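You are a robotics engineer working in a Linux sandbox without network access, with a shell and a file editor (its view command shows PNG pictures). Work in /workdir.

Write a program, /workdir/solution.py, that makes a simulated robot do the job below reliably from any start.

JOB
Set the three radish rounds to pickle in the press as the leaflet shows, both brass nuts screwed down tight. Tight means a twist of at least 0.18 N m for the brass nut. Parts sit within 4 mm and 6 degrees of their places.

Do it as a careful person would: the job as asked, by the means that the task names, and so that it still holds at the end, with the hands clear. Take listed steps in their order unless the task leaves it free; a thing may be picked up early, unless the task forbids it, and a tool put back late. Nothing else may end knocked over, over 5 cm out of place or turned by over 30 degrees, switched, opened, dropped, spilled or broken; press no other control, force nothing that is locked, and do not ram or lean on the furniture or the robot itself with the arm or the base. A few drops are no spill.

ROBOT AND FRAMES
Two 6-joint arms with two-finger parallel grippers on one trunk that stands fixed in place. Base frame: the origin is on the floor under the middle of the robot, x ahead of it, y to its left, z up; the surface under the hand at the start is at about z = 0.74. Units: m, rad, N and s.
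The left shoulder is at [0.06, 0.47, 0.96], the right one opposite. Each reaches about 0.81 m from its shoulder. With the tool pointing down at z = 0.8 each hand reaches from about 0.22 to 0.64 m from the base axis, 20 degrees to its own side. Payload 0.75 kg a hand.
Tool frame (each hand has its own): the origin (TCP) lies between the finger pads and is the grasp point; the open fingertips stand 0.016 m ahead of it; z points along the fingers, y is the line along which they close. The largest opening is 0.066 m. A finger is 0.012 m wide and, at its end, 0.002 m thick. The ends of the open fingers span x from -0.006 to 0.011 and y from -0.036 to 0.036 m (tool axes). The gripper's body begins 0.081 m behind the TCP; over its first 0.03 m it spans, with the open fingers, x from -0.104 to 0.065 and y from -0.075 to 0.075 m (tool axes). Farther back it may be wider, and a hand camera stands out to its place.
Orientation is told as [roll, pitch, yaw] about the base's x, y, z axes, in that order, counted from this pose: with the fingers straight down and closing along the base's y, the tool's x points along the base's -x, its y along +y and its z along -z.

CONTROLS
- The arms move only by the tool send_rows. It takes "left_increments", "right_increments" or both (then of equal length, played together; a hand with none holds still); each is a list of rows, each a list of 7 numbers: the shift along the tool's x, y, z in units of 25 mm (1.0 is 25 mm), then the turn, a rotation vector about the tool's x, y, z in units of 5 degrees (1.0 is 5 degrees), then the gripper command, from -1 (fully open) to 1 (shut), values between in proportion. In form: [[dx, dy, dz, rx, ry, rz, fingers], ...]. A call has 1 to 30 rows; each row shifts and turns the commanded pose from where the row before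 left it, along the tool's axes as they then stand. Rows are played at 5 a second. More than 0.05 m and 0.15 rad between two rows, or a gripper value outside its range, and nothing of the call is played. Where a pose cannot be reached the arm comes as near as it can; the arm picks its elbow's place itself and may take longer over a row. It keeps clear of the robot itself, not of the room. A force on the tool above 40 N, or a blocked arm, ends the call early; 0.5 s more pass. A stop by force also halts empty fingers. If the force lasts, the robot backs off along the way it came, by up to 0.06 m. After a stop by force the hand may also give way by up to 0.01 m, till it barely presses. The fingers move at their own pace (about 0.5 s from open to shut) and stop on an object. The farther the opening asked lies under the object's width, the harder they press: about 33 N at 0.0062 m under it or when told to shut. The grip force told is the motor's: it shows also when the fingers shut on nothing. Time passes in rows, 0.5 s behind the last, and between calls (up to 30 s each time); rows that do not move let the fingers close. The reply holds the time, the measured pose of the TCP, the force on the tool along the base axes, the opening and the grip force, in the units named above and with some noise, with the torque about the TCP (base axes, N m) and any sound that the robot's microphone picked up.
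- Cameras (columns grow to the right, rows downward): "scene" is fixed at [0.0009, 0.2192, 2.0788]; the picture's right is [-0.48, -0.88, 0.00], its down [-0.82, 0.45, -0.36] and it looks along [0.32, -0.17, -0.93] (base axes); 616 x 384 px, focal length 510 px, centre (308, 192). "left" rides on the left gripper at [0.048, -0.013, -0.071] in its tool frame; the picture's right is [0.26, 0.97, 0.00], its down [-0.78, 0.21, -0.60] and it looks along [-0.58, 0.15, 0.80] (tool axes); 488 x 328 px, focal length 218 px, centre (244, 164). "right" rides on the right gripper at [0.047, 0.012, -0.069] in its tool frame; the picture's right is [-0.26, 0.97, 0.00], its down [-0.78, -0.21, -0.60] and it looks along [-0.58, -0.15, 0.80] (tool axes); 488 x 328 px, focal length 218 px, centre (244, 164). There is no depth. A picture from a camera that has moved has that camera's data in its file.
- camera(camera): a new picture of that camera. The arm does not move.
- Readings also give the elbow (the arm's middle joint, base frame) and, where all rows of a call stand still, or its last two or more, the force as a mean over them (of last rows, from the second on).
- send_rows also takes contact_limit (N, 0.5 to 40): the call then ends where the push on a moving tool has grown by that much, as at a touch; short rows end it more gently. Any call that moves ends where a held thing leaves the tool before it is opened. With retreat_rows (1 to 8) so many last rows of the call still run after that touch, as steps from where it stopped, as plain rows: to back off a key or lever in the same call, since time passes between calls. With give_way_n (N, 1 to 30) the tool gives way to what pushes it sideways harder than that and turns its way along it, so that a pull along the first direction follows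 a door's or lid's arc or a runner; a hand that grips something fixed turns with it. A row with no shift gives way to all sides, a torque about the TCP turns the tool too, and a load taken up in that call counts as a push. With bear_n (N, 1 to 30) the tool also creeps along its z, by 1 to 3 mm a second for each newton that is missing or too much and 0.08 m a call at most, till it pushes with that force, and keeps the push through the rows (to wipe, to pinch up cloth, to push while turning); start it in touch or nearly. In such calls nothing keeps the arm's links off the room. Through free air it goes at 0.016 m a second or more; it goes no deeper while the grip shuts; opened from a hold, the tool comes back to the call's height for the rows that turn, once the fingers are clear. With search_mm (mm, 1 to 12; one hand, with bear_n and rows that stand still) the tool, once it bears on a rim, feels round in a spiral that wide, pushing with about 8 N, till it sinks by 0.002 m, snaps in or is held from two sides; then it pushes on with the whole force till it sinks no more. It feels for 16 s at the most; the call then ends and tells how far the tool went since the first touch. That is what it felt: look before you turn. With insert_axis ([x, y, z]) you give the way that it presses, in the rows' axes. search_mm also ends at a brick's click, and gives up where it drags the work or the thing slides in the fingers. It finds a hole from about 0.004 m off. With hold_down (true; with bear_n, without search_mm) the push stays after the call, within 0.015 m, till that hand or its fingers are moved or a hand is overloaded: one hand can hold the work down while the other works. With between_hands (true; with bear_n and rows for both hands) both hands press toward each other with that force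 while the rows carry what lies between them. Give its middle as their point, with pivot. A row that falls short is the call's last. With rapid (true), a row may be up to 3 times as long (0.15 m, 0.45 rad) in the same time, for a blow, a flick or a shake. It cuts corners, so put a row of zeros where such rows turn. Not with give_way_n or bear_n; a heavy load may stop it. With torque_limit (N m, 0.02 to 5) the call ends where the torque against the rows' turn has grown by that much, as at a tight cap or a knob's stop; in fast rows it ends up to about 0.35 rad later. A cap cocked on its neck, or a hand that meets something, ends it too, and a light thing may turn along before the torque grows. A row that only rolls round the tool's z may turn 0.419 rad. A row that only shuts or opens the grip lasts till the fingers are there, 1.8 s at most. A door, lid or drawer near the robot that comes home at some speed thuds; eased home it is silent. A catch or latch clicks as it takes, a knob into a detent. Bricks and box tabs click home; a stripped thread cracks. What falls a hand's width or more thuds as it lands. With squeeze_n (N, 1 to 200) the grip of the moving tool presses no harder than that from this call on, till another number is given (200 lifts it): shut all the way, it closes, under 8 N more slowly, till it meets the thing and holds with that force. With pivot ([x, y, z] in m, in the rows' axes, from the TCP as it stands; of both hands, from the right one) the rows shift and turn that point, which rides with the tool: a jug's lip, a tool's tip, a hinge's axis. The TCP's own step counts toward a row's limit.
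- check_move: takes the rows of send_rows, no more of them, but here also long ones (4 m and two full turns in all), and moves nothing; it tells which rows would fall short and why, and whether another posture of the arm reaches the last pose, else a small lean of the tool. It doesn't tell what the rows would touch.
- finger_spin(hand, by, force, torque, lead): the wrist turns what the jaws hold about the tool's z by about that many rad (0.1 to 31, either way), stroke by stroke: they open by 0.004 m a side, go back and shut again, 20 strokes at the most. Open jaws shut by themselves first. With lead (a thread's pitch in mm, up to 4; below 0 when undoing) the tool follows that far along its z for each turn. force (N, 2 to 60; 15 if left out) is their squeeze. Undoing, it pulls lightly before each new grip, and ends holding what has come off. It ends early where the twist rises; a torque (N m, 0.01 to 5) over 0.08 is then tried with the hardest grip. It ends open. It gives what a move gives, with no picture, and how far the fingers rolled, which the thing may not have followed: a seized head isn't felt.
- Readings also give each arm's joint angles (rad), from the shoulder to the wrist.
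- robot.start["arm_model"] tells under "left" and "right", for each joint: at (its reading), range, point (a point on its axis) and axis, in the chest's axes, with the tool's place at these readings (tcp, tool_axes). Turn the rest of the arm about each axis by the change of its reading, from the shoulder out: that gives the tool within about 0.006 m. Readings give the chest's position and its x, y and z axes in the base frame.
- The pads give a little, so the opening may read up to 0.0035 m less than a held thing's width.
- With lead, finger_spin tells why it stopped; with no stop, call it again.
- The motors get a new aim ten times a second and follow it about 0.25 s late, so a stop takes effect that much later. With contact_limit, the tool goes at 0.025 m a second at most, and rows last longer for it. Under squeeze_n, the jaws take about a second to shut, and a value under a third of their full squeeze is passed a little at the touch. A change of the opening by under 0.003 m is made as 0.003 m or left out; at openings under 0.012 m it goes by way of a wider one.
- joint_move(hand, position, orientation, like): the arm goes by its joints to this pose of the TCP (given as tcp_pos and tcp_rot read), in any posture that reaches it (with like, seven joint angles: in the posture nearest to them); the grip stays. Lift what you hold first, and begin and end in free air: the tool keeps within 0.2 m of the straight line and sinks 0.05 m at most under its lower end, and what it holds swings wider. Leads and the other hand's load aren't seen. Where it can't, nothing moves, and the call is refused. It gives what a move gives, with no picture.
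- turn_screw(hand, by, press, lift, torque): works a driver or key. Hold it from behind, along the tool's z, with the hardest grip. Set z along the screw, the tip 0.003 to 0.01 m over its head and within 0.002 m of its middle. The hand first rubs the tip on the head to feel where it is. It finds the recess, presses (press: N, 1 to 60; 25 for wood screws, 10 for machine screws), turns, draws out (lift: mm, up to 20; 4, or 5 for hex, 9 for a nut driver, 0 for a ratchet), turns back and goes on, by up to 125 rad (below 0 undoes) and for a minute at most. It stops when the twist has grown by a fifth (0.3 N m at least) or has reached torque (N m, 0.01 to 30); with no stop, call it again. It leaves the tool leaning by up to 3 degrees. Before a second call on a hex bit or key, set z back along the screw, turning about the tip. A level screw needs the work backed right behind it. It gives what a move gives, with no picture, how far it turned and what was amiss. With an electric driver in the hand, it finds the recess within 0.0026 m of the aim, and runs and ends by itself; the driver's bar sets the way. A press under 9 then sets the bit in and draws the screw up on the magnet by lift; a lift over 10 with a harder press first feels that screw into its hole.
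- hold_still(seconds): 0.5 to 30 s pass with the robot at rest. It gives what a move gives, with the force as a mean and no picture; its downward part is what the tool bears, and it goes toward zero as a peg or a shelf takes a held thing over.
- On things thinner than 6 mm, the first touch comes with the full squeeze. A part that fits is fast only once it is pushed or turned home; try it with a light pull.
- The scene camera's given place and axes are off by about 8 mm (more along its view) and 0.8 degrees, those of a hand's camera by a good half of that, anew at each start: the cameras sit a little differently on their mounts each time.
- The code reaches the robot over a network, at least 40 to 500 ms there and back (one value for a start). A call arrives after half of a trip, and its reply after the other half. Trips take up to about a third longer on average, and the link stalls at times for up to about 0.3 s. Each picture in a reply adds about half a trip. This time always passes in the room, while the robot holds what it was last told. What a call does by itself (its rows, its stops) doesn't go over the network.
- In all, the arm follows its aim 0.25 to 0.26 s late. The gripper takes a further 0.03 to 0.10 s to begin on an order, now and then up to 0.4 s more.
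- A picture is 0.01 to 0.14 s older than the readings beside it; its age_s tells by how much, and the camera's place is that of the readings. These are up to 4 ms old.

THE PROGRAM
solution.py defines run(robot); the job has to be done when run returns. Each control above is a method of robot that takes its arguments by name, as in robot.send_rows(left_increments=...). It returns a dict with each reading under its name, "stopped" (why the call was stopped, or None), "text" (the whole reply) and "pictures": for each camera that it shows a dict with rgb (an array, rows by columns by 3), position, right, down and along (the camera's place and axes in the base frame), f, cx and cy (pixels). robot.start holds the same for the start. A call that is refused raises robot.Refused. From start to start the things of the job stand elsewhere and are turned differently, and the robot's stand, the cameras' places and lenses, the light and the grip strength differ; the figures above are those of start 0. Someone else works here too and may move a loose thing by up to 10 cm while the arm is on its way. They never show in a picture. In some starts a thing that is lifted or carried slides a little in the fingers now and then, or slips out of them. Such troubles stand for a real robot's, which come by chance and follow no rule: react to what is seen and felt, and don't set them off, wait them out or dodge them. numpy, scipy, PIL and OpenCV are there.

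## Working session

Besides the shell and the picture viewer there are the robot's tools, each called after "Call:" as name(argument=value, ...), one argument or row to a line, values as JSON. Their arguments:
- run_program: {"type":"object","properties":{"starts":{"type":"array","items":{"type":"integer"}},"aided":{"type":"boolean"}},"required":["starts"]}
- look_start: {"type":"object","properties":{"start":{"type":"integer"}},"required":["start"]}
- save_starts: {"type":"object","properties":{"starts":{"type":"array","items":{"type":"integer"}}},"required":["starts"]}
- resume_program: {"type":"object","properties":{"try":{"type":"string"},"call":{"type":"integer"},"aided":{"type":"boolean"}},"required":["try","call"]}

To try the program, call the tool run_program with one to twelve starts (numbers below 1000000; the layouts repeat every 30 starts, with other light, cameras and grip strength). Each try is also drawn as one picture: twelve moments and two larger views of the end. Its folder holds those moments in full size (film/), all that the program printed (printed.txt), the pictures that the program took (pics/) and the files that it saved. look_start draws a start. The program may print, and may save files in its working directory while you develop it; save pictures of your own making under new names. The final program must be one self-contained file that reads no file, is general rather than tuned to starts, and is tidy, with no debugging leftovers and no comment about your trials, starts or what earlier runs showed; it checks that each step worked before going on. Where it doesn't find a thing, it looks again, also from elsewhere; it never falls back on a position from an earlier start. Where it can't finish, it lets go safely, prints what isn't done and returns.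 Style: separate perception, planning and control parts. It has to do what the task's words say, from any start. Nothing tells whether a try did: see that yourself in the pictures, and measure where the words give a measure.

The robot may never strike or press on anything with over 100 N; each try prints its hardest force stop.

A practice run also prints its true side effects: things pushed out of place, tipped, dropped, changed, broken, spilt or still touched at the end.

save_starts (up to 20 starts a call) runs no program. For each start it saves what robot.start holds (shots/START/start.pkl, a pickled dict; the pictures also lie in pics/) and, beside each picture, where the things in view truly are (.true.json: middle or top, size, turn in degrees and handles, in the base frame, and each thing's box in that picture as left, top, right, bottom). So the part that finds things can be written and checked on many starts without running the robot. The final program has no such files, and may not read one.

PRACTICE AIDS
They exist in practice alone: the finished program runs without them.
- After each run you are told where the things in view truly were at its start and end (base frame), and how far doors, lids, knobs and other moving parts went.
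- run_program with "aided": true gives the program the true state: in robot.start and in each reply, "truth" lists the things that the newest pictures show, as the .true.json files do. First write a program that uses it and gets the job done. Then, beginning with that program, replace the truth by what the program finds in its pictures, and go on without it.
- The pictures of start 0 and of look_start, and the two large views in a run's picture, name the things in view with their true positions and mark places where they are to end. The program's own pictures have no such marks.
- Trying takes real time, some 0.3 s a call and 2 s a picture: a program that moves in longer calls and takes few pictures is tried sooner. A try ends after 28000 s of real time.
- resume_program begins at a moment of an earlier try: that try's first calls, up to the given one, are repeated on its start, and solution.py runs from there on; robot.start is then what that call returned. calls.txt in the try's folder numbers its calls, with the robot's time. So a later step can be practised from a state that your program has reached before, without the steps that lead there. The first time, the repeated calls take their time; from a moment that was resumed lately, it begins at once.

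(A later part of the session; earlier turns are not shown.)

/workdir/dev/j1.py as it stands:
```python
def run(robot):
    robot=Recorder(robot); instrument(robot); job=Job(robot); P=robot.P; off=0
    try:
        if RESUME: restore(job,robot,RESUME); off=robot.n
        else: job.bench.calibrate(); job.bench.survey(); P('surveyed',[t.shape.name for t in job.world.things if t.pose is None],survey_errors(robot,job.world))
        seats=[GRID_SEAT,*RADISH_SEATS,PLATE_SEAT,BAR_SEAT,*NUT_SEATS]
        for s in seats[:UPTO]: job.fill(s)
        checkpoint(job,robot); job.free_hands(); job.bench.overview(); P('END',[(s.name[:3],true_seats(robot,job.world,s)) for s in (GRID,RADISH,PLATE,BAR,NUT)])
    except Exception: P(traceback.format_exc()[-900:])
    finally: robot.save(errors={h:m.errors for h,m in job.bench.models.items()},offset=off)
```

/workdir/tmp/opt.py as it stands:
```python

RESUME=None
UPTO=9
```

```bash
cd /workdir && ls && ls dev src && cat dev/go.sh dev/build.sh && wc -l src/* && ls runs | tail -8
```

```text
__pycache__
dev
pics
runs
shots
solution.py
src
start0
tmp
dev:
b1.py
base0.py
bot1.py
build.sh
c1.py
cal.py
d1.py
data.py
design.py
dims.py
ed.py
fing.py
fit0.py
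fmask.py
geo.py
go.sh
head.py
j1.py
kin0.py
lay.py
lib.py
m1.py
m2.py
n1.py
p1.py
rec.py
refit.py
s1.py
s2.py
s3.py
sheet.py
show.py
sum.py
t1.py
t2.py
t3.py
t4.py
t5.py
t6.py
t7.py
t8.py
tq.py
tq2.py
trace.py
v1.py
v2.py
v3.py
v4.py
v5.py
wire.py
x1.py

src:
00_head.py
10_geometry.py
20_parts.py
21_robot.py
30_fitting.py
31_calibration.py
32_survey.py
40_poses.py
41_room.py
42_grips.py
43_planner.py
50_arm.py
60_bench.py
61_skills.py
62_fitting_in.py
70_job.py
#!/bin/bash
# go.sh [upto] [run call]
cd /workdir; R=None; [ -n "$2" ] && R="'/workdir/$(ls runs/$2*/cp$3.pkl)'"
printf "\nRESUME=$R\nUPTO=${1:-9}\n" > tmp/opt.py; dev/build.sh dev/rec.py tmp/opt.py dev/j1.py
#!/bin/bash
# usage: build.sh [dev file]  -> solution.py (src + optional dev tail)
cd /workdir; cat src/*.py "$@" > solution.py; python -m py_compile solution.py && wc -l solution.py
    20 src/00_head.py
   113 src/10_geometry.py
   190 src/20_parts.py
    90 src/21_robot.py
   237 src/30_fitting.py
   131 src/31_calibration.py
   302 src/32_survey.py
    67 src/40_poses.py
   121 src/41_room.py
    79 src/42_grips.py
   334 src/43_planner.py
   205 src/50_arm.py
   154 src/60_bench.py
   146 src/61_skills.py
   230 src/62_fitting_in.py
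    80 src/70_job.py
  2499 total
044_start29
044_start40
044_start6
044_start69
045_start15
045_start16
045_start17
045_start29
```

```bash
cd /workdir && cat src/70_job* && cat dev/sum.py && cat dev/rec.py dev/j1.py tmp/opt.py
```

```text
# ======================================================================================
# The job
# ======================================================================================

class Job:
    SKILLS = {Slide: slide, Centring: centre, Drag: drag, Tipping: tip_over, Tightening: screw_further}
    TROUBLE = (Setback, ValueError)  # the latter where a fit or a plan has no solution

    def __init__(self, robot):
        self.bench = Bench(robot)
        self.world = self.bench.world
        self.planner = Planner(self.world, self.bench.models)

    def perform(self, move):
        if type(move) in self.SKILLS:
            self.SKILLS[type(move)](self.bench, move)
        elif move.seat is None:
            put_down(self.bench, pick(self.bench, move), move.target)
        else:
            install(self.bench, move)

    def free_hands(self):
        """Go up into free air, put down what is still held, and park."""
        bench = self.bench
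        for hand, arm in bench.arms.items():
            if hand not in bench.parked:
                back_off(bench, arm)
                if arm.load:
                    put_down(bench, arm, self.planner.rest_for(arm))
        bench.park(*SIDE)

    def recover(self, why):
        for _ in range(4):
            print(f"Starting the step afresh: {why}.")
            for hand in set(SIDE) - self.bench.parked:
                self.planner.mishaps[hand].append(self.bench.arms[hand].tool)
            try:
                self.free_hands()
                return self.bench.survey()
            except self.TROUBLE as setback:
                why = setback
        raise why

    def give_up_on(self, seat):
        """Parts that cannot be got at may have been misread, so they are sought afresh."""
        for thing in self.planner.candidates(seat) if self.world.tub.pose is not None else ():
            if thing.seat is None:
                self.world.refute(thing)
        raise Setback(f"no way is seen to get {seat.name}")

    def fill(self, seat):
        for _ in range(24):
            if seat.name not in (other.name for other in open_seats(self.world)):
                return
            try:
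                move = self.world.tub.pose is not None and self.planner.next_move(seat)
                if not move:
                    self.give_up_on(seat)
                self.perform(move)
            except self.TROUBLE as why:
                self.recover(why)
        raise Setback("a step has failed too often")

    def do(self):
        try:
            self.bench.calibrate()
            self.bench.survey()
            for seat in SEATS:
                self.fill(seat)
            print("The press is loaded and both nuts are tight.")
        except self.TROUBLE as why:
            print(f"Stopping, since {why}. Not done: {'; '.join(s.name for s in open_seats(self.world))}.")
        with contextlib.suppress(*self.TROUBLE):
            self.free_hands()


def run(robot):
    Job(robot).do()
import sys,glob,re
# sum.py RUN... : one block per try with the moves, setbacks and seat errors
for run in sys.argv[1:]:
  for f in sorted(glob.glob(f'/workdir/runs/{run}*/dev.txt')):
    L=open(f).read().split('\n'); out=[]
    for l in L:
        m=re.match(r'\[(\d+) (\d+)s\] (.*)',l)
        if not m:
            if l.strip() and l[0]!=' ' and 'During' not in l and 'Traceback' not in l: out.append('\n  !'+l[:100])
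            continue
        n,t,b=m.groups(); w=b.split()
        if w[0]=='CARRY': out.append(f'{n}:{w[1][:3]}{"" if "->" in b and "[" not in b.split("->")[1] else ">"}')
        elif w[0] in('SLIDE',): out.append(f'{n}:slide-{w[1][:3]}')
        elif w[0] in('TIP','TIGHTEN'): out.append(f'{n}:{w[0]}')
        elif w[0]=='CENTRE': out.append(f'{n}:CENTRE')
        elif w[0]=='DRAG': out.append(f'{n}:drag')
        elif w[0]=='SETBACK': out.append(f'\n  **{n} {b[8:120]}**')
        elif w[0]=='surveyed': out.append(b)
        elif w[0]=='END': out.append(f'\n  END {t}s '+re.sub(r'\s+',' ',re.sub(r"array|[\[\](),']",' ',b[4:])))
        elif w[0]=='wrung': out.append(f'M{w[1]}')
        elif w[0]=='Traceback': out.append('\n  !'+b)
    print(f.split('/')[-2],*out)

import pickle, time, traceback
MAX_SETBACKS=5
np.set_printoptions(suppress=True,precision=1,linewidth=200)
class Recorder:
    def __init__(s,robot): s._r=robot; s.start=robot.start; s.Refused=robot.Refused; s.log=[('start',{},robot.start)]; s.out=open('dev.txt','w'); s.truth=robot.start.get('truth'); s.t=0; s.n=0; s.fits=[]
    def __getattr__(s,name):
        if name.startswith('__'): raise AttributeError(name)
        def call(**kw):
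            rep=getattr(s._r,name)(**kw); s.n+=1; s.log.append((name,kw,{k:v for k,v in dict(rep).items() if k!='pictures' or name=='camera'})); s.truth=rep.get('truth') or s.truth; s.t=rep.get('t',s.t); return rep
        return call
    def P(s,*a): print(f'[{s.n} {s.t:.0f}s]',*a,file=s.out,flush=True)
    def save(s,**extra): pickle.dump(dict(log=s.log,fits=s.fits,**extra),open('log.pkl','wb'))
_SH={'press tub':TUB,'drain grid':GRID,'radish round':RADISH,'pressing plate':PLATE,'cross bar':BAR,'brass nut':NUT,'small cutting board':BOARD}
def instrument(robot):
    G=globals(); P=robot.P; old_fit=G['fit']
    def fit_(picture,shape,prior,cov,others=(),tries=3):
        s=old_fit(picture,shape,prior,cov,others,tries)
        if picture.rgb.shape[0]==328 and shape.name!='fingers' and abs(picture.place[2,3])>.1:
            d=difference(prior,s.pose); tr=[t for t in robot.truth or [] if _SH.get(t['name']) is (NUT if 'nut' in shape.name else shape)]; e=''
            if tr:
                c=apply(s.pose,[0,0,shape.corners[:,2].max()/2]); t=min(tr,key=lambda t:np.linalg.norm(c-t['centre'])); e=f"err {(c-t['centre'])*1e3} yaw {math.degrees(wrap(yaw_of(s.pose)-math.radians(t['yaw']),math.pi)) if shape.symmetry else 0:.1f} tilt {math.degrees(tilt_of(s.pose)):.1f}/{t.get('tilt')}"
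            robot.fits.append(dict(n=robot.n,place=picture.place,lens=picture.lens,blocked=np.packbits(picture.blocked),shape=shape.name,prior=prior,cov=cov,pose=s.pose,others=[(a.name,b) for a,b in others],truth=robot.truth))
            (shape is not FALLEN_NUT or s.support>.75) and P('   fit',shape.name[:5],f'{s.support:.2f}/{s.count:.0f}',d[:3]*1e3,np.degrees(d[3:]),e)
        return s
    G['fit']=fit_
    for name in ('settle','descend'):
        def wrapm(old,name=name):
            def f(self,goal,*a,**k):
                n=robot.n; r=old(self,goal,*a,**k); P('  ',name,self.hand[0],robot.n-n,np.array(self.miss(goal))*1e3,r.moment if r is not None else '',self.__dict__.pop('strides','')); return r
            return f
        setattr(Arm,name,wrapm(getattr(Arm,name)))
    for name in ('roll',):
        def wrapm(old,name=name):
            def f(self,*a,**k):
                T=self.tool; r=old(self,*a,**k); (abs(a[0])>.1 and (a[0]<0 or not r)) or P('  ',name,round(a[0],2),'moved',(self.tool-T)[:3,3]*1e3,'q6',round(self.rolled,2),'lag',round(SIDE[self.hand]*joints_for(self.hand,self.command)[5]-self.rolled,3),'F',self.reply[self.hand+'_ft_force'],'M',self.reply[self.hand+'_moment'][2],'open',round(self.opening*1e3,1),'|',(self.reply['stopped'] or '')[:90],[l for l in self.reply['text'].split('\n') if 'heard' in l],'| true',true_nuts(robot)); return r
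            return f
        setattr(Arm,name,wrapm(getattr(Arm,name)))
    old_pr=Arm.press
    def pr(self,path,start=None):
        r=old_pr(self,path,start)
        if start is not None: self.strides=self.__dict__.get('strides','')+f" {np.linalg.norm((self.tool-forward(self.hand,path[-1]))[:2,3])*1e3:.1f}/{self.borne:.0f}"
        return r
    Arm.press=pr
    old_h=G['hole_heights']
    def hh(b,a): r=old_h(b,a); P('   holes',np.array(r)*1e3,[(apply(inverse(b.world.tub.pose)@a.load.pose@p,[0,0,0])*1e3)[:2] for p in POST_PLACES]); return r
    G['hole_heights']=hh
    old_w=G['wring']
    def wr(a): r=old_w(a); P('wrung',round(r,2)); return r
    G['wring']=wr
    old_r=Job.recover
    def recover(self,why): P('SETBACK',why); robot.setbacks=getattr(robot,'_r') and robot.__dict__.get('setbacks',0)+1; assert robot.setbacks<=MAX_SETBACKS; old_r(self,why)
    Job.recover=recover
    old_f=Arm.set_fingers
    def sf(self,o,**k):
        n=robot.n; old_f(self,o,**k)
        if robot.n>n and o<.066: P('   fingers',round(o*1e3),'->',round(self.opening*1e3,1),self.reply[self.hand+'_gripper_force'])
    Arm.set_fingers=sf
    old_p=Job.perform
    def perform(self,m):
        checkpoint(self,robot)
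        if isinstance(m,Carry): P('CARRY',m.thing.shape.name,m.hand,'lean',round(math.degrees(math.asin(-m.grip[2,0]))),'merit',round(m.merit,1),m.thing.position[:2]*1e3,'->',m.seat.name if m.seat else m.target[:2,3]*1e3)
        elif isinstance(m,Tightening): P('TIGHTEN',m.hand)
        elif isinstance(m,Tipping): P('TIP',m.thing.shape.name,m.hand,round(m.merit,1),m.thing.position[:2]*1e3,'->',m.target[:2,3]*1e3)
        elif isinstance(m,Slide): P('SLIDE',m.thing.shape.name,m.hand,round(math.degrees(math.acos(-m.press[2,2]))),m.thing.position[:2]*1e3,m.shift[:2]*1e3)
        elif isinstance(m,Centring): P('CENTRE',m.hand,round(math.degrees(math.acos(-m.press[2,2]))),m.seat.name,apply(inverse(self.world.tub.pose),m.thing.position)*1e3)
        else: P('DRAG',m.hand,m.shift[:2]*1e3)
        old_p(self,m)
        if isinstance(m,(Carry,Centring)) and m.seat and m.thing.seat is not None: P('  SEAT est',(m.thing.seat-m.seat.pose)[:3,3]*1e3,'true',true_seats(robot,self.world,m.thing.shape))
    Job.perform=perform
def true_seats(robot,W,shape):
    tub=[t for t in robot.truth or [] if t['name']=='press tub']
    if not tub: return None
    y=math.radians(tub[0]['yaw']); y+=math.pi*(math.cos(y-yaw_of(W.tub.pose))<0); V=inverse(flat_pose(*tub[0]['centre'][:2],y))
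    return [((apply(V,t['centre'])-[0,0,shape.size[2]/2])*1e3,t.get('tilt')) for t in robot.truth if _SH.get(t['name']) is shape and np.linalg.norm(apply(V,t['centre'])[:2]/[.125,.05])<1]
def survey_errors(robot,W):
    return [round(min([np.linalg.norm(t.position[:2]-u['centre'][:2])*1e3 for u in robot.truth or [] if _SH.get(u['name']) is t.shape],default=-1)) for t in W.things if t.pose is not None]
def true_nuts(robot):
    tub=[t for t in robot.truth or [] if t['name']=='press tub']
    return tub and [((np.array(t['centre'])-[*tub[0]['centre'][:2],.749])*1e3,t['yaw'],t.get('tilt')) for t in robot.truth if t['name']=='brass nut' and t['centre'][2]>.8]+[tub[0]['yaw']]+[(t['foot_top_z'],t['tilt']) for t in robot.truth if t['name']=='cross bar']
def checkpoint(job,robot):
    b=job.bench; W=b.world
    pickle.dump(dict(arms={h:{k:(v and tuple(v) if k=='shot' else v if k not in('load',) else v and W.things.index(v)) for k,v in a.__dict__.items() if k not in('robot','model','reply')} for h,a in b.arms.items()},errors={h:m.errors for h,m in b.models.items()},
        things=[(t.pose,t.seat) for t in W.things],extra=[{k:v for k,v in t.__dict__.items() if k not in('shape','kind','pose','seat')} for t in W.things],shapes=[t.shape.name for t in W.things],planner={k:v for k,v in job.planner.__dict__.items() if k not in('world','models')},bare=W.bare,clutter=W.clutter,parked=b.parked,correction=b.correction,board_moved=job.planner.board_moved,n=robot.n),open(f'cp{robot.n}.pkl','wb'))
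def restore(job,robot,path):
    d=pickle.load(open(path,'rb')); b=job.bench; W=b.world
    for h,a in b.arms.items():
        a.__dict__.update(d['arms'][h]); a.model.errors=d['errors'][h]; a.shot=Shot(*a.shot)
        if a.load is not None: a.load=W.things[a.load]
    for t,(p,s) in zip(W.things,d['things']): t.pose,t.seat=p,s
    for t,e in zip(W.things,d.get('extra',[])): t.__dict__.update(e)
    for t,n in zip(W.things,d.get('shapes',[])): t.shape={s.name:s for s in GRIPS}.get(n,t.shape)
    job.planner.__dict__.update(d.get('planner',{}))
    W.bare,W.clutter,b.parked,b.correction,job.planner.board_moved=d['bare'],d['clutter'],d['parked'],d['correction'],d['board_moved']; robot.n=d['n']
def run(robot):
    robot=Recorder(robot); instrument(robot); job=Job(robot); P=robot.P; off=0
    try:
        if RESUME: restore(job,robot,RESUME); off=robot.n
        else: job.bench.calibrate(); job.bench.survey(); P('surveyed',[t.shape.name for t in job.world.things if t.pose is None],survey_errors(robot,job.world))
        seats=[GRID_SEAT,*RADISH_SEATS,PLATE_SEAT,BAR_SEAT,*NUT_SEATS]
        for s in seats[:UPTO]: job.fill(s)
        checkpoint(job,robot); job.free_hands(); job.bench.overview(); P('END',[(s.name[:3],true_seats(robot,job.world,s)) for s in (GRID,RADISH,PLATE,BAR,NUT)])
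    except Exception: P(traceback.format_exc()[-900:])
    finally: robot.save(errors={h:m.errors for h,m in job.bench.models.items()},offset=off)

RESUME=None
UPTO=9
```

```bash
cd /workdir && dev/go.sh 9
```

```text
2606 solution.py
```

Call:
run_program(
  starts=[18,19,20,21],
  aided=true,
)

```text
start 18: the program ran to its end; ended at 1103 s after 620 calls; force stops 0; side effects: none; picture: runs/046_start18/film.png
truly, at the start (base frame, m): radish round middle [0.366, -0.158, 0.757], turned 107.0 degrees; radish round middle [0.37, -0.299, 0.751], turned -133.0 degrees; radish round middle [0.307, -0.077, 0.755], turned 95.0 degrees; press tub middle [0.489, -0.049, 0.799], turned -87.0 degrees; drain grid middle [0.395, 0.24, 0.751], turned -27.0 degrees; pressing plate middle [0.656, -0.057, 0.76], turned -97.0 degrees; cross bar middle [0.554, -0.218, 0.748], turned -176.0 degrees; brass nut middle [0.458, -0.317, 0.749], turned -118.0 degrees; brass nut middle [0.664, -0.279, 0.749], turned 76.0 degrees; small cutting board middle [0.354, -0.069, 0.743], turned -85.0 degrees; noodle chute middle [0.497, 0.348, 0.764], turned -180.0 degrees; thumb nut middle [0.437, -0.53, 0.75], turned -90.0 degrees; noodle chute middle [0.497, 0.418, 0.764], turned -180.0 degrees
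truly, at the end (base frame, m): press tub middle [0.475, -0.012, 0.799], turned -90.0 degrees; pressing plate middle [0.475, -0.011, 0.809], turned -89.0 degrees; cross bar middle [0.475, -0.012, 0.838], turned -90.0 degrees; brass nut middle [0.475, -0.12, 0.855], turned 31.0 degrees; brass nut middle [0.475, 0.096, 0.855], turned -146.0 degrees; short post middle [0.367, 0.562, 0.771], turned -90.0 degrees; thumb nut middle [0.437, -0.61, 0.75], turned -90.0 degrees; thumb nut middle [0.437, -0.53, 0.75], turned -90.0 degrees; medium post middle [0.502, 0.562, 0.791], turned -90.0 degrees; tall post middle [0.547, 0.562, 0.811], turned -90.0 degrees; post rack middle [0.502, 0.562, 0.751], turned -90.0 degrees; noodle chute middle [0.497, 0.488, 0.764], turned -180.0 degrees; tall post middle [0.592, 0.562, 0.811], turned -90.0 degrees; noodle chute middle [0.497, 0.418, 0.764], turned -180.0 degrees; riser pipe middle [0.637, 0.562, 0.833], turned -90.0 degrees; fan guard middle [0.607, -0.545, 0.774], turned -90.0 degrees

start 19: the program ran to its end; ended at 1111 s after 596 calls; force stops 0; side effects: none; picture: runs/046_start19/film.png
truly, at the start (base frame, m): radish round middle [0.413, 0.375, 0.751], turned -175.0 degrees; radish round middle [0.43, -0.032, 0.757], turned 136.0 degrees; radish round middle [0.358, -0.056, 0.751], turned 156.0 degrees; press tub middle [0.554, 0.092, 0.799], turned -92.0 degrees; drain grid middle [0.517, 0.275, 0.751], turned 0.0 degrees; pressing plate middle [0.686, 0.072, 0.76], turned -88.0 degrees; cross bar middle [0.523, -0.201, 0.748], turned -97.0 degrees; brass nut middle [0.608, -0.086, 0.749], turned 154.0 degrees; brass nut middle [0.388, -0.16, 0.749], turned -161.0 degrees; small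 cutting board middle [0.41, -0.003, 0.743], turned -81.0 degrees
truly, at the end (base frame, m): press tub middle [0.488, 0.003, 0.799], turned -93.0 degrees; drain grid middle [0.49, 0.003, 0.774], turned 87.0 degrees; pressing plate middle [0.49, 0.003, 0.809], turned -93.0 degrees; cross bar middle [0.489, 0.004, 0.838], turned 87.0 degrees; brass nut middle [0.663, -0.06, 0.749], turned 152.0 degrees; brass nut middle [0.482, -0.105, 0.855], turned -61.0 degrees; short post middle [0.417, 0.662, 0.771], turned -90.0 degrees; short post middle [0.462, 0.662, 0.771], turned -90.0 degrees; medium post middle [0.507, 0.662, 0.791], turned -90.0 degrees; thumb nut middle [0.487, -0.51, 0.75], turned -90.0 degrees; medium post middle [0.552, 0.662, 0.791], turned -90.0 degrees; noodle chute middle [0.547, 0.588, 0.764], turned -180.0 degrees; thumb nut middle [0.487, -0.43, 0.75], turned -90.0 degrees; noodle chute middle [0.547, 0.518, 0.764], turned -180.0 degrees; tall post middle [0.597, 0.662, 0.811], turned -90.0 degrees; post rack middle [0.552, 0.662, 0.751], turned -90.0 degrees
Starting the step afresh: the right arm stopped short (stopped in row 4 (right hand): the held thing left the tool; the commanded pose is now the measured one).
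Starting the step afresh: the nut is not where it was.
Starting the step afresh: the right arm stopped short (stopped in row 4 (right hand): the held thing left the tool; the commanded pose is now the measured one).
Starting the step afresh: no way is seen to get nut 2 screwed tight.
Starting the step afresh: no way is seen to get nut 2 screwed tight.

start 20: the program ran to its end; ended at 878 s after 518 calls; force stops 0; side effects: none; picture: runs/046_start20/film.png
truly, at the start (base frame, m): radish round middle [0.31, 0.076, 0.751], turned -2.0 degrees; radish round middle [0.38, -0.069, 0.757], turned -95.0 degrees; radish round middle [0.3, -0.163, 0.751], turned -57.0 degrees; press tub middle [0.497, -0.03, 0.799], turned -90.0 degrees; drain grid middle [0.59, 0.23, 0.751], turned 143.0 degrees; pressing plate middle [0.637, -0.073, 0.76], turned 70.0 degrees; cross bar middle [0.438, -0.236, 0.748], turned -176.0 degrees; brass nut middle [0.531, -0.301, 0.749], turned -55.0 degrees; brass nut middle [0.635, -0.216, 0.749], turned -113.0 degrees; small cutting board middle [0.38, -0.069, 0.743], turned -95.0 degrees; thumb nut middle [0.437, -0.53, 0.75], turned -90.0 degrees
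truly, at the end (base frame, m): press tub middle [0.395, -0.014, 0.799], turned -67.0 degrees; drain grid middle [0.393, -0.016, 0.774], turned 113.0 degrees; pressing plate middle [0.391, -0.013, 0.809], turned 113.0 degrees; cross bar middle [0.312, -0.013, 0.823], turned -112.0 degrees; brass nut middle [0.531, -0.301, 0.749], turned -55.0 degrees; brass nut middle [0.292, -0.026, 0.755], turned -102.0 degrees; small cutting board middle [0.311, -0.084, 0.743], turned -69.0 degrees; short post middle [0.367, 0.562, 0.771], turned -90.0 degrees; short post middle [0.412, 0.562, 0.771], turned -90.0 degrees; medium post middle [0.457, 0.562, 0.791], turned -90.0 degrees; medium post middle [0.502, 0.562, 0.791], turned -90.0 degrees; tall post middle [0.547, 0.562, 0.811], turned -90.0 degrees; leaflet middle [0.826, -0.068, 0.873], turned -90.0 degrees; post rack middle [0.502, 0.562, 0.751], turned -90.0 degrees; noodle chute middle [0.497, 0.488, 0.764], turned 180.0 degrees; tall post middle [0.592, 0.562, 0.811], turned -90.0 degrees
Starting the step afresh: the right arm stopped short (None).
Starting the step afresh: the right arm stopped short (stopped in row 6 (right hand): the held thing left the tool; the commanded pose is now the measured one).
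Starting the step afresh: the bar is not where it was.
Starting the step afresh: the bar is not where it was.
Starting the step afresh: the bar is not where it was.
Starting the step afresh: the fingers did not close on the part.

start 21: the program ran to its end; ended at 1183 s after 704 calls; force stops 0; side effects: none; picture: runs/046_start21/film.png
truly, at the start (base frame, m): radish round middle [0.575, 0.103, 0.751], turned -47.0 degrees; radish round middle [0.304, -0.096, 0.751], turned -89.0 degrees; radish round middle [0.517, -0.291, 0.751], turned -85.0 degrees; press tub middle [0.497, -0.08, 0.799], turned -90.0 degrees; drain grid middle [0.396, 0.144, 0.751], turned 4.0 degrees; pressing plate middle [0.623, -0.094, 0.76], turned -93.0 degrees; cross bar middle [0.606, -0.324, 0.748], turned -81.0 degrees; brass nut middle [0.44, -0.313, 0.749], turned -169.0 degrees; brass nut middle [0.394, -0.258, 0.749], turned 1.0 degrees; small cutting board middle [0.372, -0.08, 0.743], turned -90.0 degrees; thumb nut middle [0.437, -0.58, 0.75], turned -90.0 degrees; noodle chute middle [0.497, 0.298, 0.764], turned 180.0 degrees; fan guard middle [0.607, -0.595, 0.774], turned -90.0 degrees; thumb nut middle [0.437, -0.66, 0.75], turned -90.0 degrees; noodle chute middle [0.497, 0.368, 0.764], turned 180.0 degrees; leaflet middle [0.807, -0.137, 0.873], turned -85.0 degrees
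truly, at the end (base frame, m): press tub middle [0.472, -0.015, 0.799], turned -91.0 degrees; drain grid middle [0.472, -0.015, 0.774], turned 90.0 degrees; pressing plate middle [0.472, -0.014, 0.809], turned -91.0 degrees; cross bar middle [0.473, -0.014, 0.838], turned -91.0 degrees; brass nut middle [0.47, -0.123, 0.855], turned -20.0 degrees; brass nut middle [0.473, 0.093, 0.855], turned -135.0 degrees; short post middle [0.367, 0.512, 0.771], turned -90.0 degrees; short post middle [0.412, 0.512, 0.771], turned -90.0 degrees; medium post middle [0.457, 0.512, 0.791], turned -90.0 degrees; thumb nut middle [0.437, -0.58, 0.75], turned -90.0 degrees; thumb nut middle [0.437, -0.66, 0.75], turned -90.0 degrees; medium post middle [0.502, 0.512, 0.791], turned -90.0 degrees; tall post middle [0.547, 0.512, 0.811], turned -90.0 degrees; post rack middle [0.502, 0.512, 0.751], turned -90.0 degrees; noodle chute middle [0.497, 0.438, 0.764], turned 180.0 degrees; tall post middle [0.592, 0.512, 0.811], turned -90.0 degrees
Starting the step afresh: the left arm stopped short (stopped in row 5 (left hand): the held thing left the tool; the commanded pose is now the measured one).
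Starting the step afresh: the radish round is not where it was.
Starting the step afresh: the left arm stopped short (stopped in row 12 (left hand): the held thing left the tool; the commanded pose is now the measured one).
Starting the step afresh: the nut is not where it was.
```

```bash
cd /workdir && python dev/sum.py 046 && tail -n 45 runs/046_start19/dev.txt | cut -c1-260
```

```text
046_start18 surveyed [] [2, -1, 4, 0, 3, 4, 2, 3, 3, 3] 25:drag 46:drag 70:gri 112:rad 153:rad 193:rad> 216:rad 260:nut> 286:slide-pla 304:pla 338:bar 370:nut M0.06 M0.34 483:nut M0.37 
  END 1102s  gri rad pla 1. 0. 49. 0 bar 0. 0. 90. 0 nut -108. 0. 107.2 0 108. 0. 107.2 0 
046_start19 surveyed [] [8, -1, 7, 10, 8, 7, 6, 7, 9, 7] 24:slide-cut 42:bar> 69:drag 88:drag 113:gri 155:rad 198:rad 
  **212 the right arm stopped short (stopped in row 4 (right hand): the held thing left the tool; the commanded pose is ** 221:rad 259:rad> 284:rad 331:nut> 
  **335 the nut is not where it was** 340:slide-pla 358:pla 396:bar 
  **409 the right arm stopped short (stopped in row 4 (right hand): the held thing left the tool; the commanded pose is ** 418:bar 463:nut M0.33 
  **560 no way is seen to get nut 2 screwed tight** 
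  **567 no way is seen to get nut 2 screwed tight** 
  **596 no way is seen to get nut 2 screwed tight** 
  !<run_path>.Setback: no way is seen to get nut 2 screwed tight 
  !AssertionError
046_start20 surveyed [] [7, -1, 6, 8, 6, 6, 6, 4, 8, 9] 25:slide-cut 43:drag 64:drag 91:gri 131:rad 172:rad 211:rad> 235:rad 277:nut> 303:slide-pla 320:pla 358:bar 
  **421 the right arm stopped short (None)** 436:slide-bar 
  **438 the bar is not where it was** 443:slide-bar 
  **446 the bar is not where it was** 452:slide-bar 
  **454 the bar is not where it was** 487:bar 
  **508 the fingers did not close on the part** 515:bar> 
  **518 the bar is not where it was** 
  !<run_path>.Setback: the bar is not where it was 
  !AssertionError
046_start21 surveyed [] [5, -1, 2, 8, 10, 8, 5, 3, 8, 7] 25:gri> 49:drag 70:drag 93:gri 137:rad 184:rad 220:rad> 247:rad 
  **260 the left arm stopped short (stopped in row 5 (left hand): the held thing left the tool; the commanded pose is no** 269:rad 
  **271 the radish round is not where it was** 276:rad> 300:rad 336:nut> 362:slide-pla 379:pla 415:bar> 443:bar 477:nut M0.33 572:nut 
  **588 the left arm stopped short (stopped in row 12 (left hand): the held thing left the tool; the commanded pose is n** 597:nut> 
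  **599 the nut is not where it was** 604:nut M0.33 
  END 1183s  gri -0. -0. 22.5 0 rad pla 1. 0. 49. 0 bar 1. -1. 90. 0 nut -108. 0.1 107.2 0 108. 0.9 107.2 0 
[596 1111s]    fit nut 0.00/0 [0. 0. 0.] [0. 0. 0.] err [-125.9   76.9   -1.2] yaw 0.0 tilt 0.0/0
[596 1111s]    fit nut 0.00/0 [0. 0. 0.] [0. 0. 0.] err [-131.9   26.1   -1.2] yaw 0.0 tilt 0.0/0
[596 1111s]    fit nut 0.00/0 [0. 0. 0.] [0. 0. 0.] err [-128.9   50.    -1.2] yaw 0.0 tilt 0.0/0
[596 1111s]    fit nut 0.78/48 [ 2.7 -6.6 -0.5] [0.  0.  0.2] err [ 9.2  5.2 -1.8] yaw 0.0 tilt 0.0/0
[596 1111s]    fit nut 1.00/62 [ 4.9 -3.  -4. ] [ 0.   0.  -1.3] err [11.6  5.5 -5.3] yaw 0.0 tilt 0.0/0
[596 1111s]    fit nut 0.68/7 [-3.1  0.2 -0.1] [-0. -0. -0.] err [  26.2  -98.7 -107.4] yaw 0.0 tilt 0.0/0
[596 1111s]    fit nut 1.00/54 [ 5.1  1.5 -1.5] [-0.   0.  -0.1] err [ 8.5  8.6 -2.7] yaw 0.0 tilt 0.0/0
[596 1111s]    fit nut 0.00/0 [0. 0. 0.] [0. 0. 0.] err [ 35.8  16.3 -93.2] yaw 0.0 tilt 0.0/0
[596 1111s]    fit nut 0.48/11 [-0.7 -1.2 -0.1] [-0. -0.  0.] err [ 55.3  18.1 -93.3] yaw 0.0 tilt 0.0/0
[596 1111s]    fit nut 0.78/31 [16.2 -1.9 -1.1] [ 0.  -0.   0.4] err [ 8.3  7.  -4.3] yaw 0.0 tilt 0.0/0
[596 1111s]    fit nut 0.00/0 [0. 0. 0.] [0. 0. 0.] err [   8.5    7.4 -107.2] yaw 0.0 tilt 0.0/0
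[596 1111s]    fit nut 1.00/23 [0.1 6.9 0.2] [ 0.  -0.   0.1] err [ 6.8  8.1 -1. ] yaw 0.0 tilt 0.0/0
[596 1111s]    fit nut 0.93/58 [ 6.5 -1.4  0.3] [-0.   0.   0.3] err [12.   8.9 -0.9] yaw 0.0 tilt 0.0/0
[596 1111s]    fit nut 0.00/0 [0. 0. 0.] [0. 0. 0.] err [-66.1 -37.6  -1.2] yaw 0.0 tilt 0.0/0
[596 1111s]    fit nut 1.00/15 [ 1.1 -0.7  0.5] [-0.  0. -0.] err [-47.1 -29.3  -0.7] yaw 0.0 tilt 0.0/0
[596 1111s]    fit nut 0.00/0 [0. 0. 0.] [0. 0. 0.] err [-131.9   70.    -1.2] yaw 0.0 tilt 0.0/0
[596 1111s]    fit nut 1.00/62 [ 1.   4.1 -0.5] [-0.   0.  -0.1] err [ 7.5  7.7 -1.8] yaw 0.0 tilt 0.0/0
[596 1111s]    fit nut 0.00/0 [0. 0. 0.] [0. 0. 0.] err [  23.1   66.5 -107.2] yaw 0.0 tilt 0.0/0
[596 1111s]    fit nut 0.48/11 [0.8 2.6 0.5] [-0. -0.  0.] err [ 32.6  39.7 -48.7] yaw 0.0 tilt 0.0/0
[596 1111s]    fit nut 0.00/0 [0. 0. 0.] [0. 0. 0.] err [  35.1   90.4 -107.2] yaw 0.0 tilt 0.0/0
[596 1111s]    fit nut 0.95/59 [ 3.   3.2 -1.9] [0.  0.  0.2] err [ 9.7  7.1 -3.2] yaw 0.0 tilt 0.0/0
[596 1111s]    fit nut 0.00/0 [0. 0. 0.] [0. 0. 0.] err [  26.3   54.9 -107.2] yaw 0.0 tilt 0.0/0
[596 1111s]    fit nut 0.00/0 [0. 0. 0.] [0. 0. 0.] err [  17.3   34.  -107.2] yaw 0.0 tilt 0.0/0
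[596 1111s]    fit nut 0.00/0 [0. 0. 0.] [0. 0. 0.] err [   5.4   54.9 -107.2] yaw 0.0 tilt 0.0/0
[596 1111s] SETBACK no way is seen to get nut 2 screwed tight
[596 1111s] _up_on(seat)
    ~~~~~~~~~~~~~~~^^^^^^
  File "solution.py", line 2470, in give_up_on
    raise Setback(f"no way is seen to get {seat.name}")
<run_path>.Setback: no way is seen to get nut 2 screwed tight

During handling of the above exception, another exception occurred:

Traceback (most recent call last):
  File "solution.py", line 2603, in run
    for s in seats[:UPTO]: job.fill(s)
                           ~~~~~~~~^^^
  File "solution.py", line 2482, in fill
    self.recover(why)
    ~~~~~~~~~~~~^^^^^
  File "solution.py", line 2551, in recover
    def recover(self,why): P('SETBACK',why); robot.setbacks=getattr(robot,'_r') and robot.__dict__.get('setbacks',0)+1; assert robot.setbacks<=MAX_SETBACKS; old_r(self,why)
                                                                                                                               ^^^^^^^^^^^^^^^^^^^^^^^^^^^^
AssertionError
```

```bash
cd /workdir && tail -n 75 runs/046_start20/dev.txt | cut -c1-240
```

```text
[438 702s] SETBACK the bar is not where it was
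[443 712s] SLIDE bar left 0 [323.9  22.1] [30. 90.]
[446 728s]    fit bar 0.15/22 [-11.3  -2.3  -0. ] [-0.6  0.   1.7] err [ 26.5  14.4 -77. ] yaw 1.2 tilt 0.6/8
[446 728s] SETBACK the bar is not where it was
[452 741s] SLIDE bar left 0 [475.5 562.5] [-50. -10.]
[454 746s]    fit bar 0.50/96 [ 7.1 -4.9  0.2] [0.  0.2 0.9] err [189.6 560.6 -76.8] yaw -56.2 tilt 0.2/8
[454 746s] SETBACK the bar is not where it was
[487 812s]    fit bar 0.41/51 [-0.   6.6 -0.2] [-0.1 -0.   0.3] err [118.8 555.5 -77.2] yaw -56.7 tilt 0.1/8
[487 812s]    fit bar 0.52/59 [10.1 -0.5 -0.3] [-0.1  0.1 -7.2] err [152.8 555.8 -77.3] yaw -56.7 tilt 0.1/8
[487 812s]    fit bar 0.30/39 [5.  6.  0.4] [ -0.   -0.3 -10.9] err [139.7 595.7 -76.6] yaw 22.1 tilt 0.3/8
[487 812s]    fit bar 0.80/94 [-4.8  8.8  0.1] [-0.1  0.1 -4.5] err [147.3   8.2 -62.9] yaw 58.5 tilt 0.1/8
[487 812s]    fit bar 0.67/59 [-6.   2.2  0.3] [-0.   0.1 -4.5] err [110.5  85.3 -62.7] yaw 58.5 tilt 0.1/8
[487 812s]    fit bar 0.76/70 [-10.8   3.1   0.5] [-0.   0.1 -4.5] err [123.7  57.7 -62.5] yaw 58.5 tilt 0.1/8
[487 812s]    fit bar 0.84/124 [ 4.  11.5  1.1] [ 0.1  0.3 -4.4] err [220.9 572.1 -75.9] yaw -53.9 tilt 0.3/8
[487 812s]    fit bar 0.88/115 [11.4 10.9  1.4] [ 0.2  0.3 -3. ] err [198.4 569.5 -75.6] yaw -52.5 tilt 0.3/8
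[487 812s]    fit bar 0.78/128 [5.2 6.5 0.8] [ 0.1  0.4 -5.9] err [246.6 573.3 -76.2] yaw -55.4 tilt 0.4/8
[487 812s]    fit bar 0.42/51 [-5.6 -0.4 -0.3] [-0.2 -0.  -3.4] err [ 61.1 -32.8 -77.3] yaw 52.1 tilt 0.2/8
[487 812s]    fit bar 0.31/54 [-6.5 -1.4 -0.2] [-0.1 -0.1 -4. ] err [ 48.1  -8.5 -65.2] yaw 51.5 tilt 0.1/8
[487 812s]    fit bar 0.41/50 [16.7  0.1 -0.6] [-0.2  0.1 -3.5] err [ 61.1 -33.3 -77.6] yaw 52.0 tilt 0.2/8
[487 812s]    fit bar 0.64/81 [-5.8 -2.6  0.3] [-0.4  0.1  3.7] err [ 37.1  24.5 -62.7] yaw -0.8 tilt 0.5/8
[487 812s]    fit bar 0.37/65 [-5.7 -3.6  0.2] [-0.9  0.1  3.8] err [63.4 87.7  9.2] yaw -0.7 tilt 0.9/8
[487 812s]    fit bar 0.64/81 [ 3.1 -6.9 -0.3] [-0.6 -0.3 -3.6] err [ 26.9   6.7 -71.3] yaw -0.6 tilt 0.6/8
[487 812s]    fit bar 0.78/98 [-7.9 11.1  0.2] [ 0.3  0.2 -4.8] err [147.4  12.4 -62.8] yaw 58.2 tilt 0.4/8
[487 812s]    fit bar 0.58/80 [-8.   9.2  0.1] [ 0.3 -0.  -4.8] err [137.5  33.4 -62.9] yaw 58.2 tilt 0.3/8
[487 812s]    fit bar 0.68/22 [-2.3  9.9  0.4] [-0.  -0.  -3.4] err [ 86.4 -17.2 -76.6] yaw 67.1 tilt 0.0/8
[487 812s]    fit bar 0.42/67 [  0.  -11.6  -0.1] [-0.7 -0.1 -4.6] err [ 87.1 -65.6 -65.1] yaw 58.4 tilt 0.7/8
[487 812s]    fit bar 0.23/40 [-0.  -3.4 -0. ] [0.  0.1 5. ] err [ 91.1 -90.8 -63. ] yaw 68.0 tilt 0.1/8
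[487 812s]    fit bar 0.46/56 [12.3  4.2  2.1] [-0.1  0.4  3.2] err [190.  -83.9 -60.9] yaw -31.3 tilt 0.4/8
[487 812s]    fit bar 0.56/57 [-21.3  -5.2   0.6] [-0.5 -0.1  2.8] err [  88.7 -133.2  -62.4] yaw -31.7 tilt 0.5/8
[487 812s]    fit bar 0.31/41 [-0.  -3.4  1.1] [-0.5 -0.1  2.9] err [ 127.9 -114.8  -61.9] yaw -31.6 tilt 0.5/8
[487 812s]    fit bar 0.43/29 [3.9 5.2 0.5] [-0.1 -0.1 -4.8] err [  93.2 -130.2  -76.5] yaw -31.8 tilt 0.2/8
[487 812s]    fit bar 0.59/51 [13.2  7.2 -0.2] [-0.  -0.1  2.8] err [200.9 -83.7 -63.2] yaw -31.7 tilt 0.1/8
[487 812s]    fit bar 0.16/12 [-0.3  6.   0. ] [ 0.  -0.   5.9] err [162.1 -98.2 -77. ] yaw -28.6 tilt 0.0/8
[487 812s]    fit bar 0.62/49 [ 6.3 11.3 -0. ] [-0.  -0.   2.9] err [216.9 -75.8 -77. ] yaw -31.6 tilt 0.0/8
[487 812s]    fit bar 0.68/72 [ -0.  -12.9   0.6] [ 0.  -0.  -4.6] err [ 69.8 -19.6 -76.4] yaw 58.4 tilt 0.0/8
[487 812s]    fit bar 0.37/63 [ 0.8  7.4 -0.6] [-0.1  0.   2.5] err [ 25.7  21.2 -65.6] yaw 58.0 tilt 0.1/8
[487 812s]    fit bar 0.54/81 [4.6 6.7 1.1] [0.3 0.2 5.5] err [ 12.2   9.7 -69.9] yaw 1.0 tilt 0.4/8
[487 812s]    fit bar 0.39/72 [-0.  -4.9 -0. ] [ 0.2 -0.  -4.6] err [ 94.8 -79.8 -63. ] yaw 58.4 tilt 0.2/8
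[487 812s]    fit bar 0.34/71 [-0.  -0.5 -0. ] [ 0.3 -0.  -4.6] err [ 105.4 -102.1  -63. ] yaw 58.4 tilt 0.3/8
[487 812s]    fit bar 0.26/39 [-3.1  5.4  0.5] [ 0.3 -0.1  1.8] err [  93.2 -131.2  -76.5] yaw -25.2 tilt 0.3/8
[487 812s]    fit bar 0.45/91 [ 4.2 10.8  1.1] [-0.1 -0.3 -4.4] err [-46.8  23.3 -75.9] yaw 6.1 tilt 0.3/8
[487 812s]    fit bar 0.45/57 [4.4 3.9 0.1] [-0.  -0.  -0.2] err [-10.1 478.8 -76.9] yaw -57.2 tilt 0.0/8
[487 812s]    fit bar 0.41/76 [ 0.6 10.2  0.6] [ 0.1 -0.2  3.2] err [-14.1  89.5 -76.4] yaw 6.2 tilt 0.2/8
[487 812s] CARRY bar right lean 40 merit 0.8 [440.4   5.2] -> the bar on the posts
[489 831s]    fit bar 0.57/78 [-5.4 -3.   0.5] [-0.3 -0.2 -0.3] err [152.4   4.6 -54.5] yaw 58.2 tilt 0.4/8
[496 842s]    settle r 6 [  6.    0.5 -10.9]  
[497 842s]    fit bar 0.53/48 [-3.1  7.1 -1.5] [-0.3 -0.2 -0.2] err [126.2   8.7 -55.1] yaw 46.0 tilt 0.7/9
[498 844s]    fingers 39 -> 38.5 0.0
[504 850s]    settle r 6 [ 2.6 -1.   4.2]  
[507 854s]    descend r 3 [2.1 0.6 6.8]   2.6/0 2.5/1 2.1/1
[508 854s]    fingers 0 -> 0.0 23.4
[508 854s] SETBACK the fingers did not close on the part
[509 856s]    fingers 6 -> 5.9 0.0
[515 867s] CARRY bar right lean 8 merit 3.1 [424.1   1.4] -> [540. -55.]
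[518 878s]    fit bar 0.40/69 [-1.6 -0.9  4.6] [-0.1 -0.2 -2. ] err [113.7  13.3 -11.4] yaw 45.6 tilt 0.2/9
[518 878s] SETBACK the bar is not where it was
[518 878s] ^^^^^^^^^^^^^^^^^^^^^^^^^^^^^^^^^^^^^^^^^^^^^^^
  File "solution.py", line 1999, in locate
    raise Setback(f"the {thing.shape.name} is not where it was")
<run_path>.Setback: the bar is not where it was

During handling of the above exception, another exception occurred:

Traceback (most recent call last):
  File "solution.py", line 2603, in run
    for s in seats[:UPTO]: job.fill(s)
                           ~~~~~~~~^^^
  File "solution.py", line 2482, in fill
    self.recover(why)
    ~~~~~~~~~~~~^^^^^
  File "solution.py", line 2551, in recover
    def recover(self,why): P('SETBACK',why); robot.setbacks=getattr(robot,'_r') and robot.__dict__.get('setbacks',0)+1; assert robot.setbacks<=MAX_SETBACKS; old_r(self,why)
                                                                                                                               ^^^^^^^^^^^^^^^^^^^^^^^^^^^^
AssertionError
```

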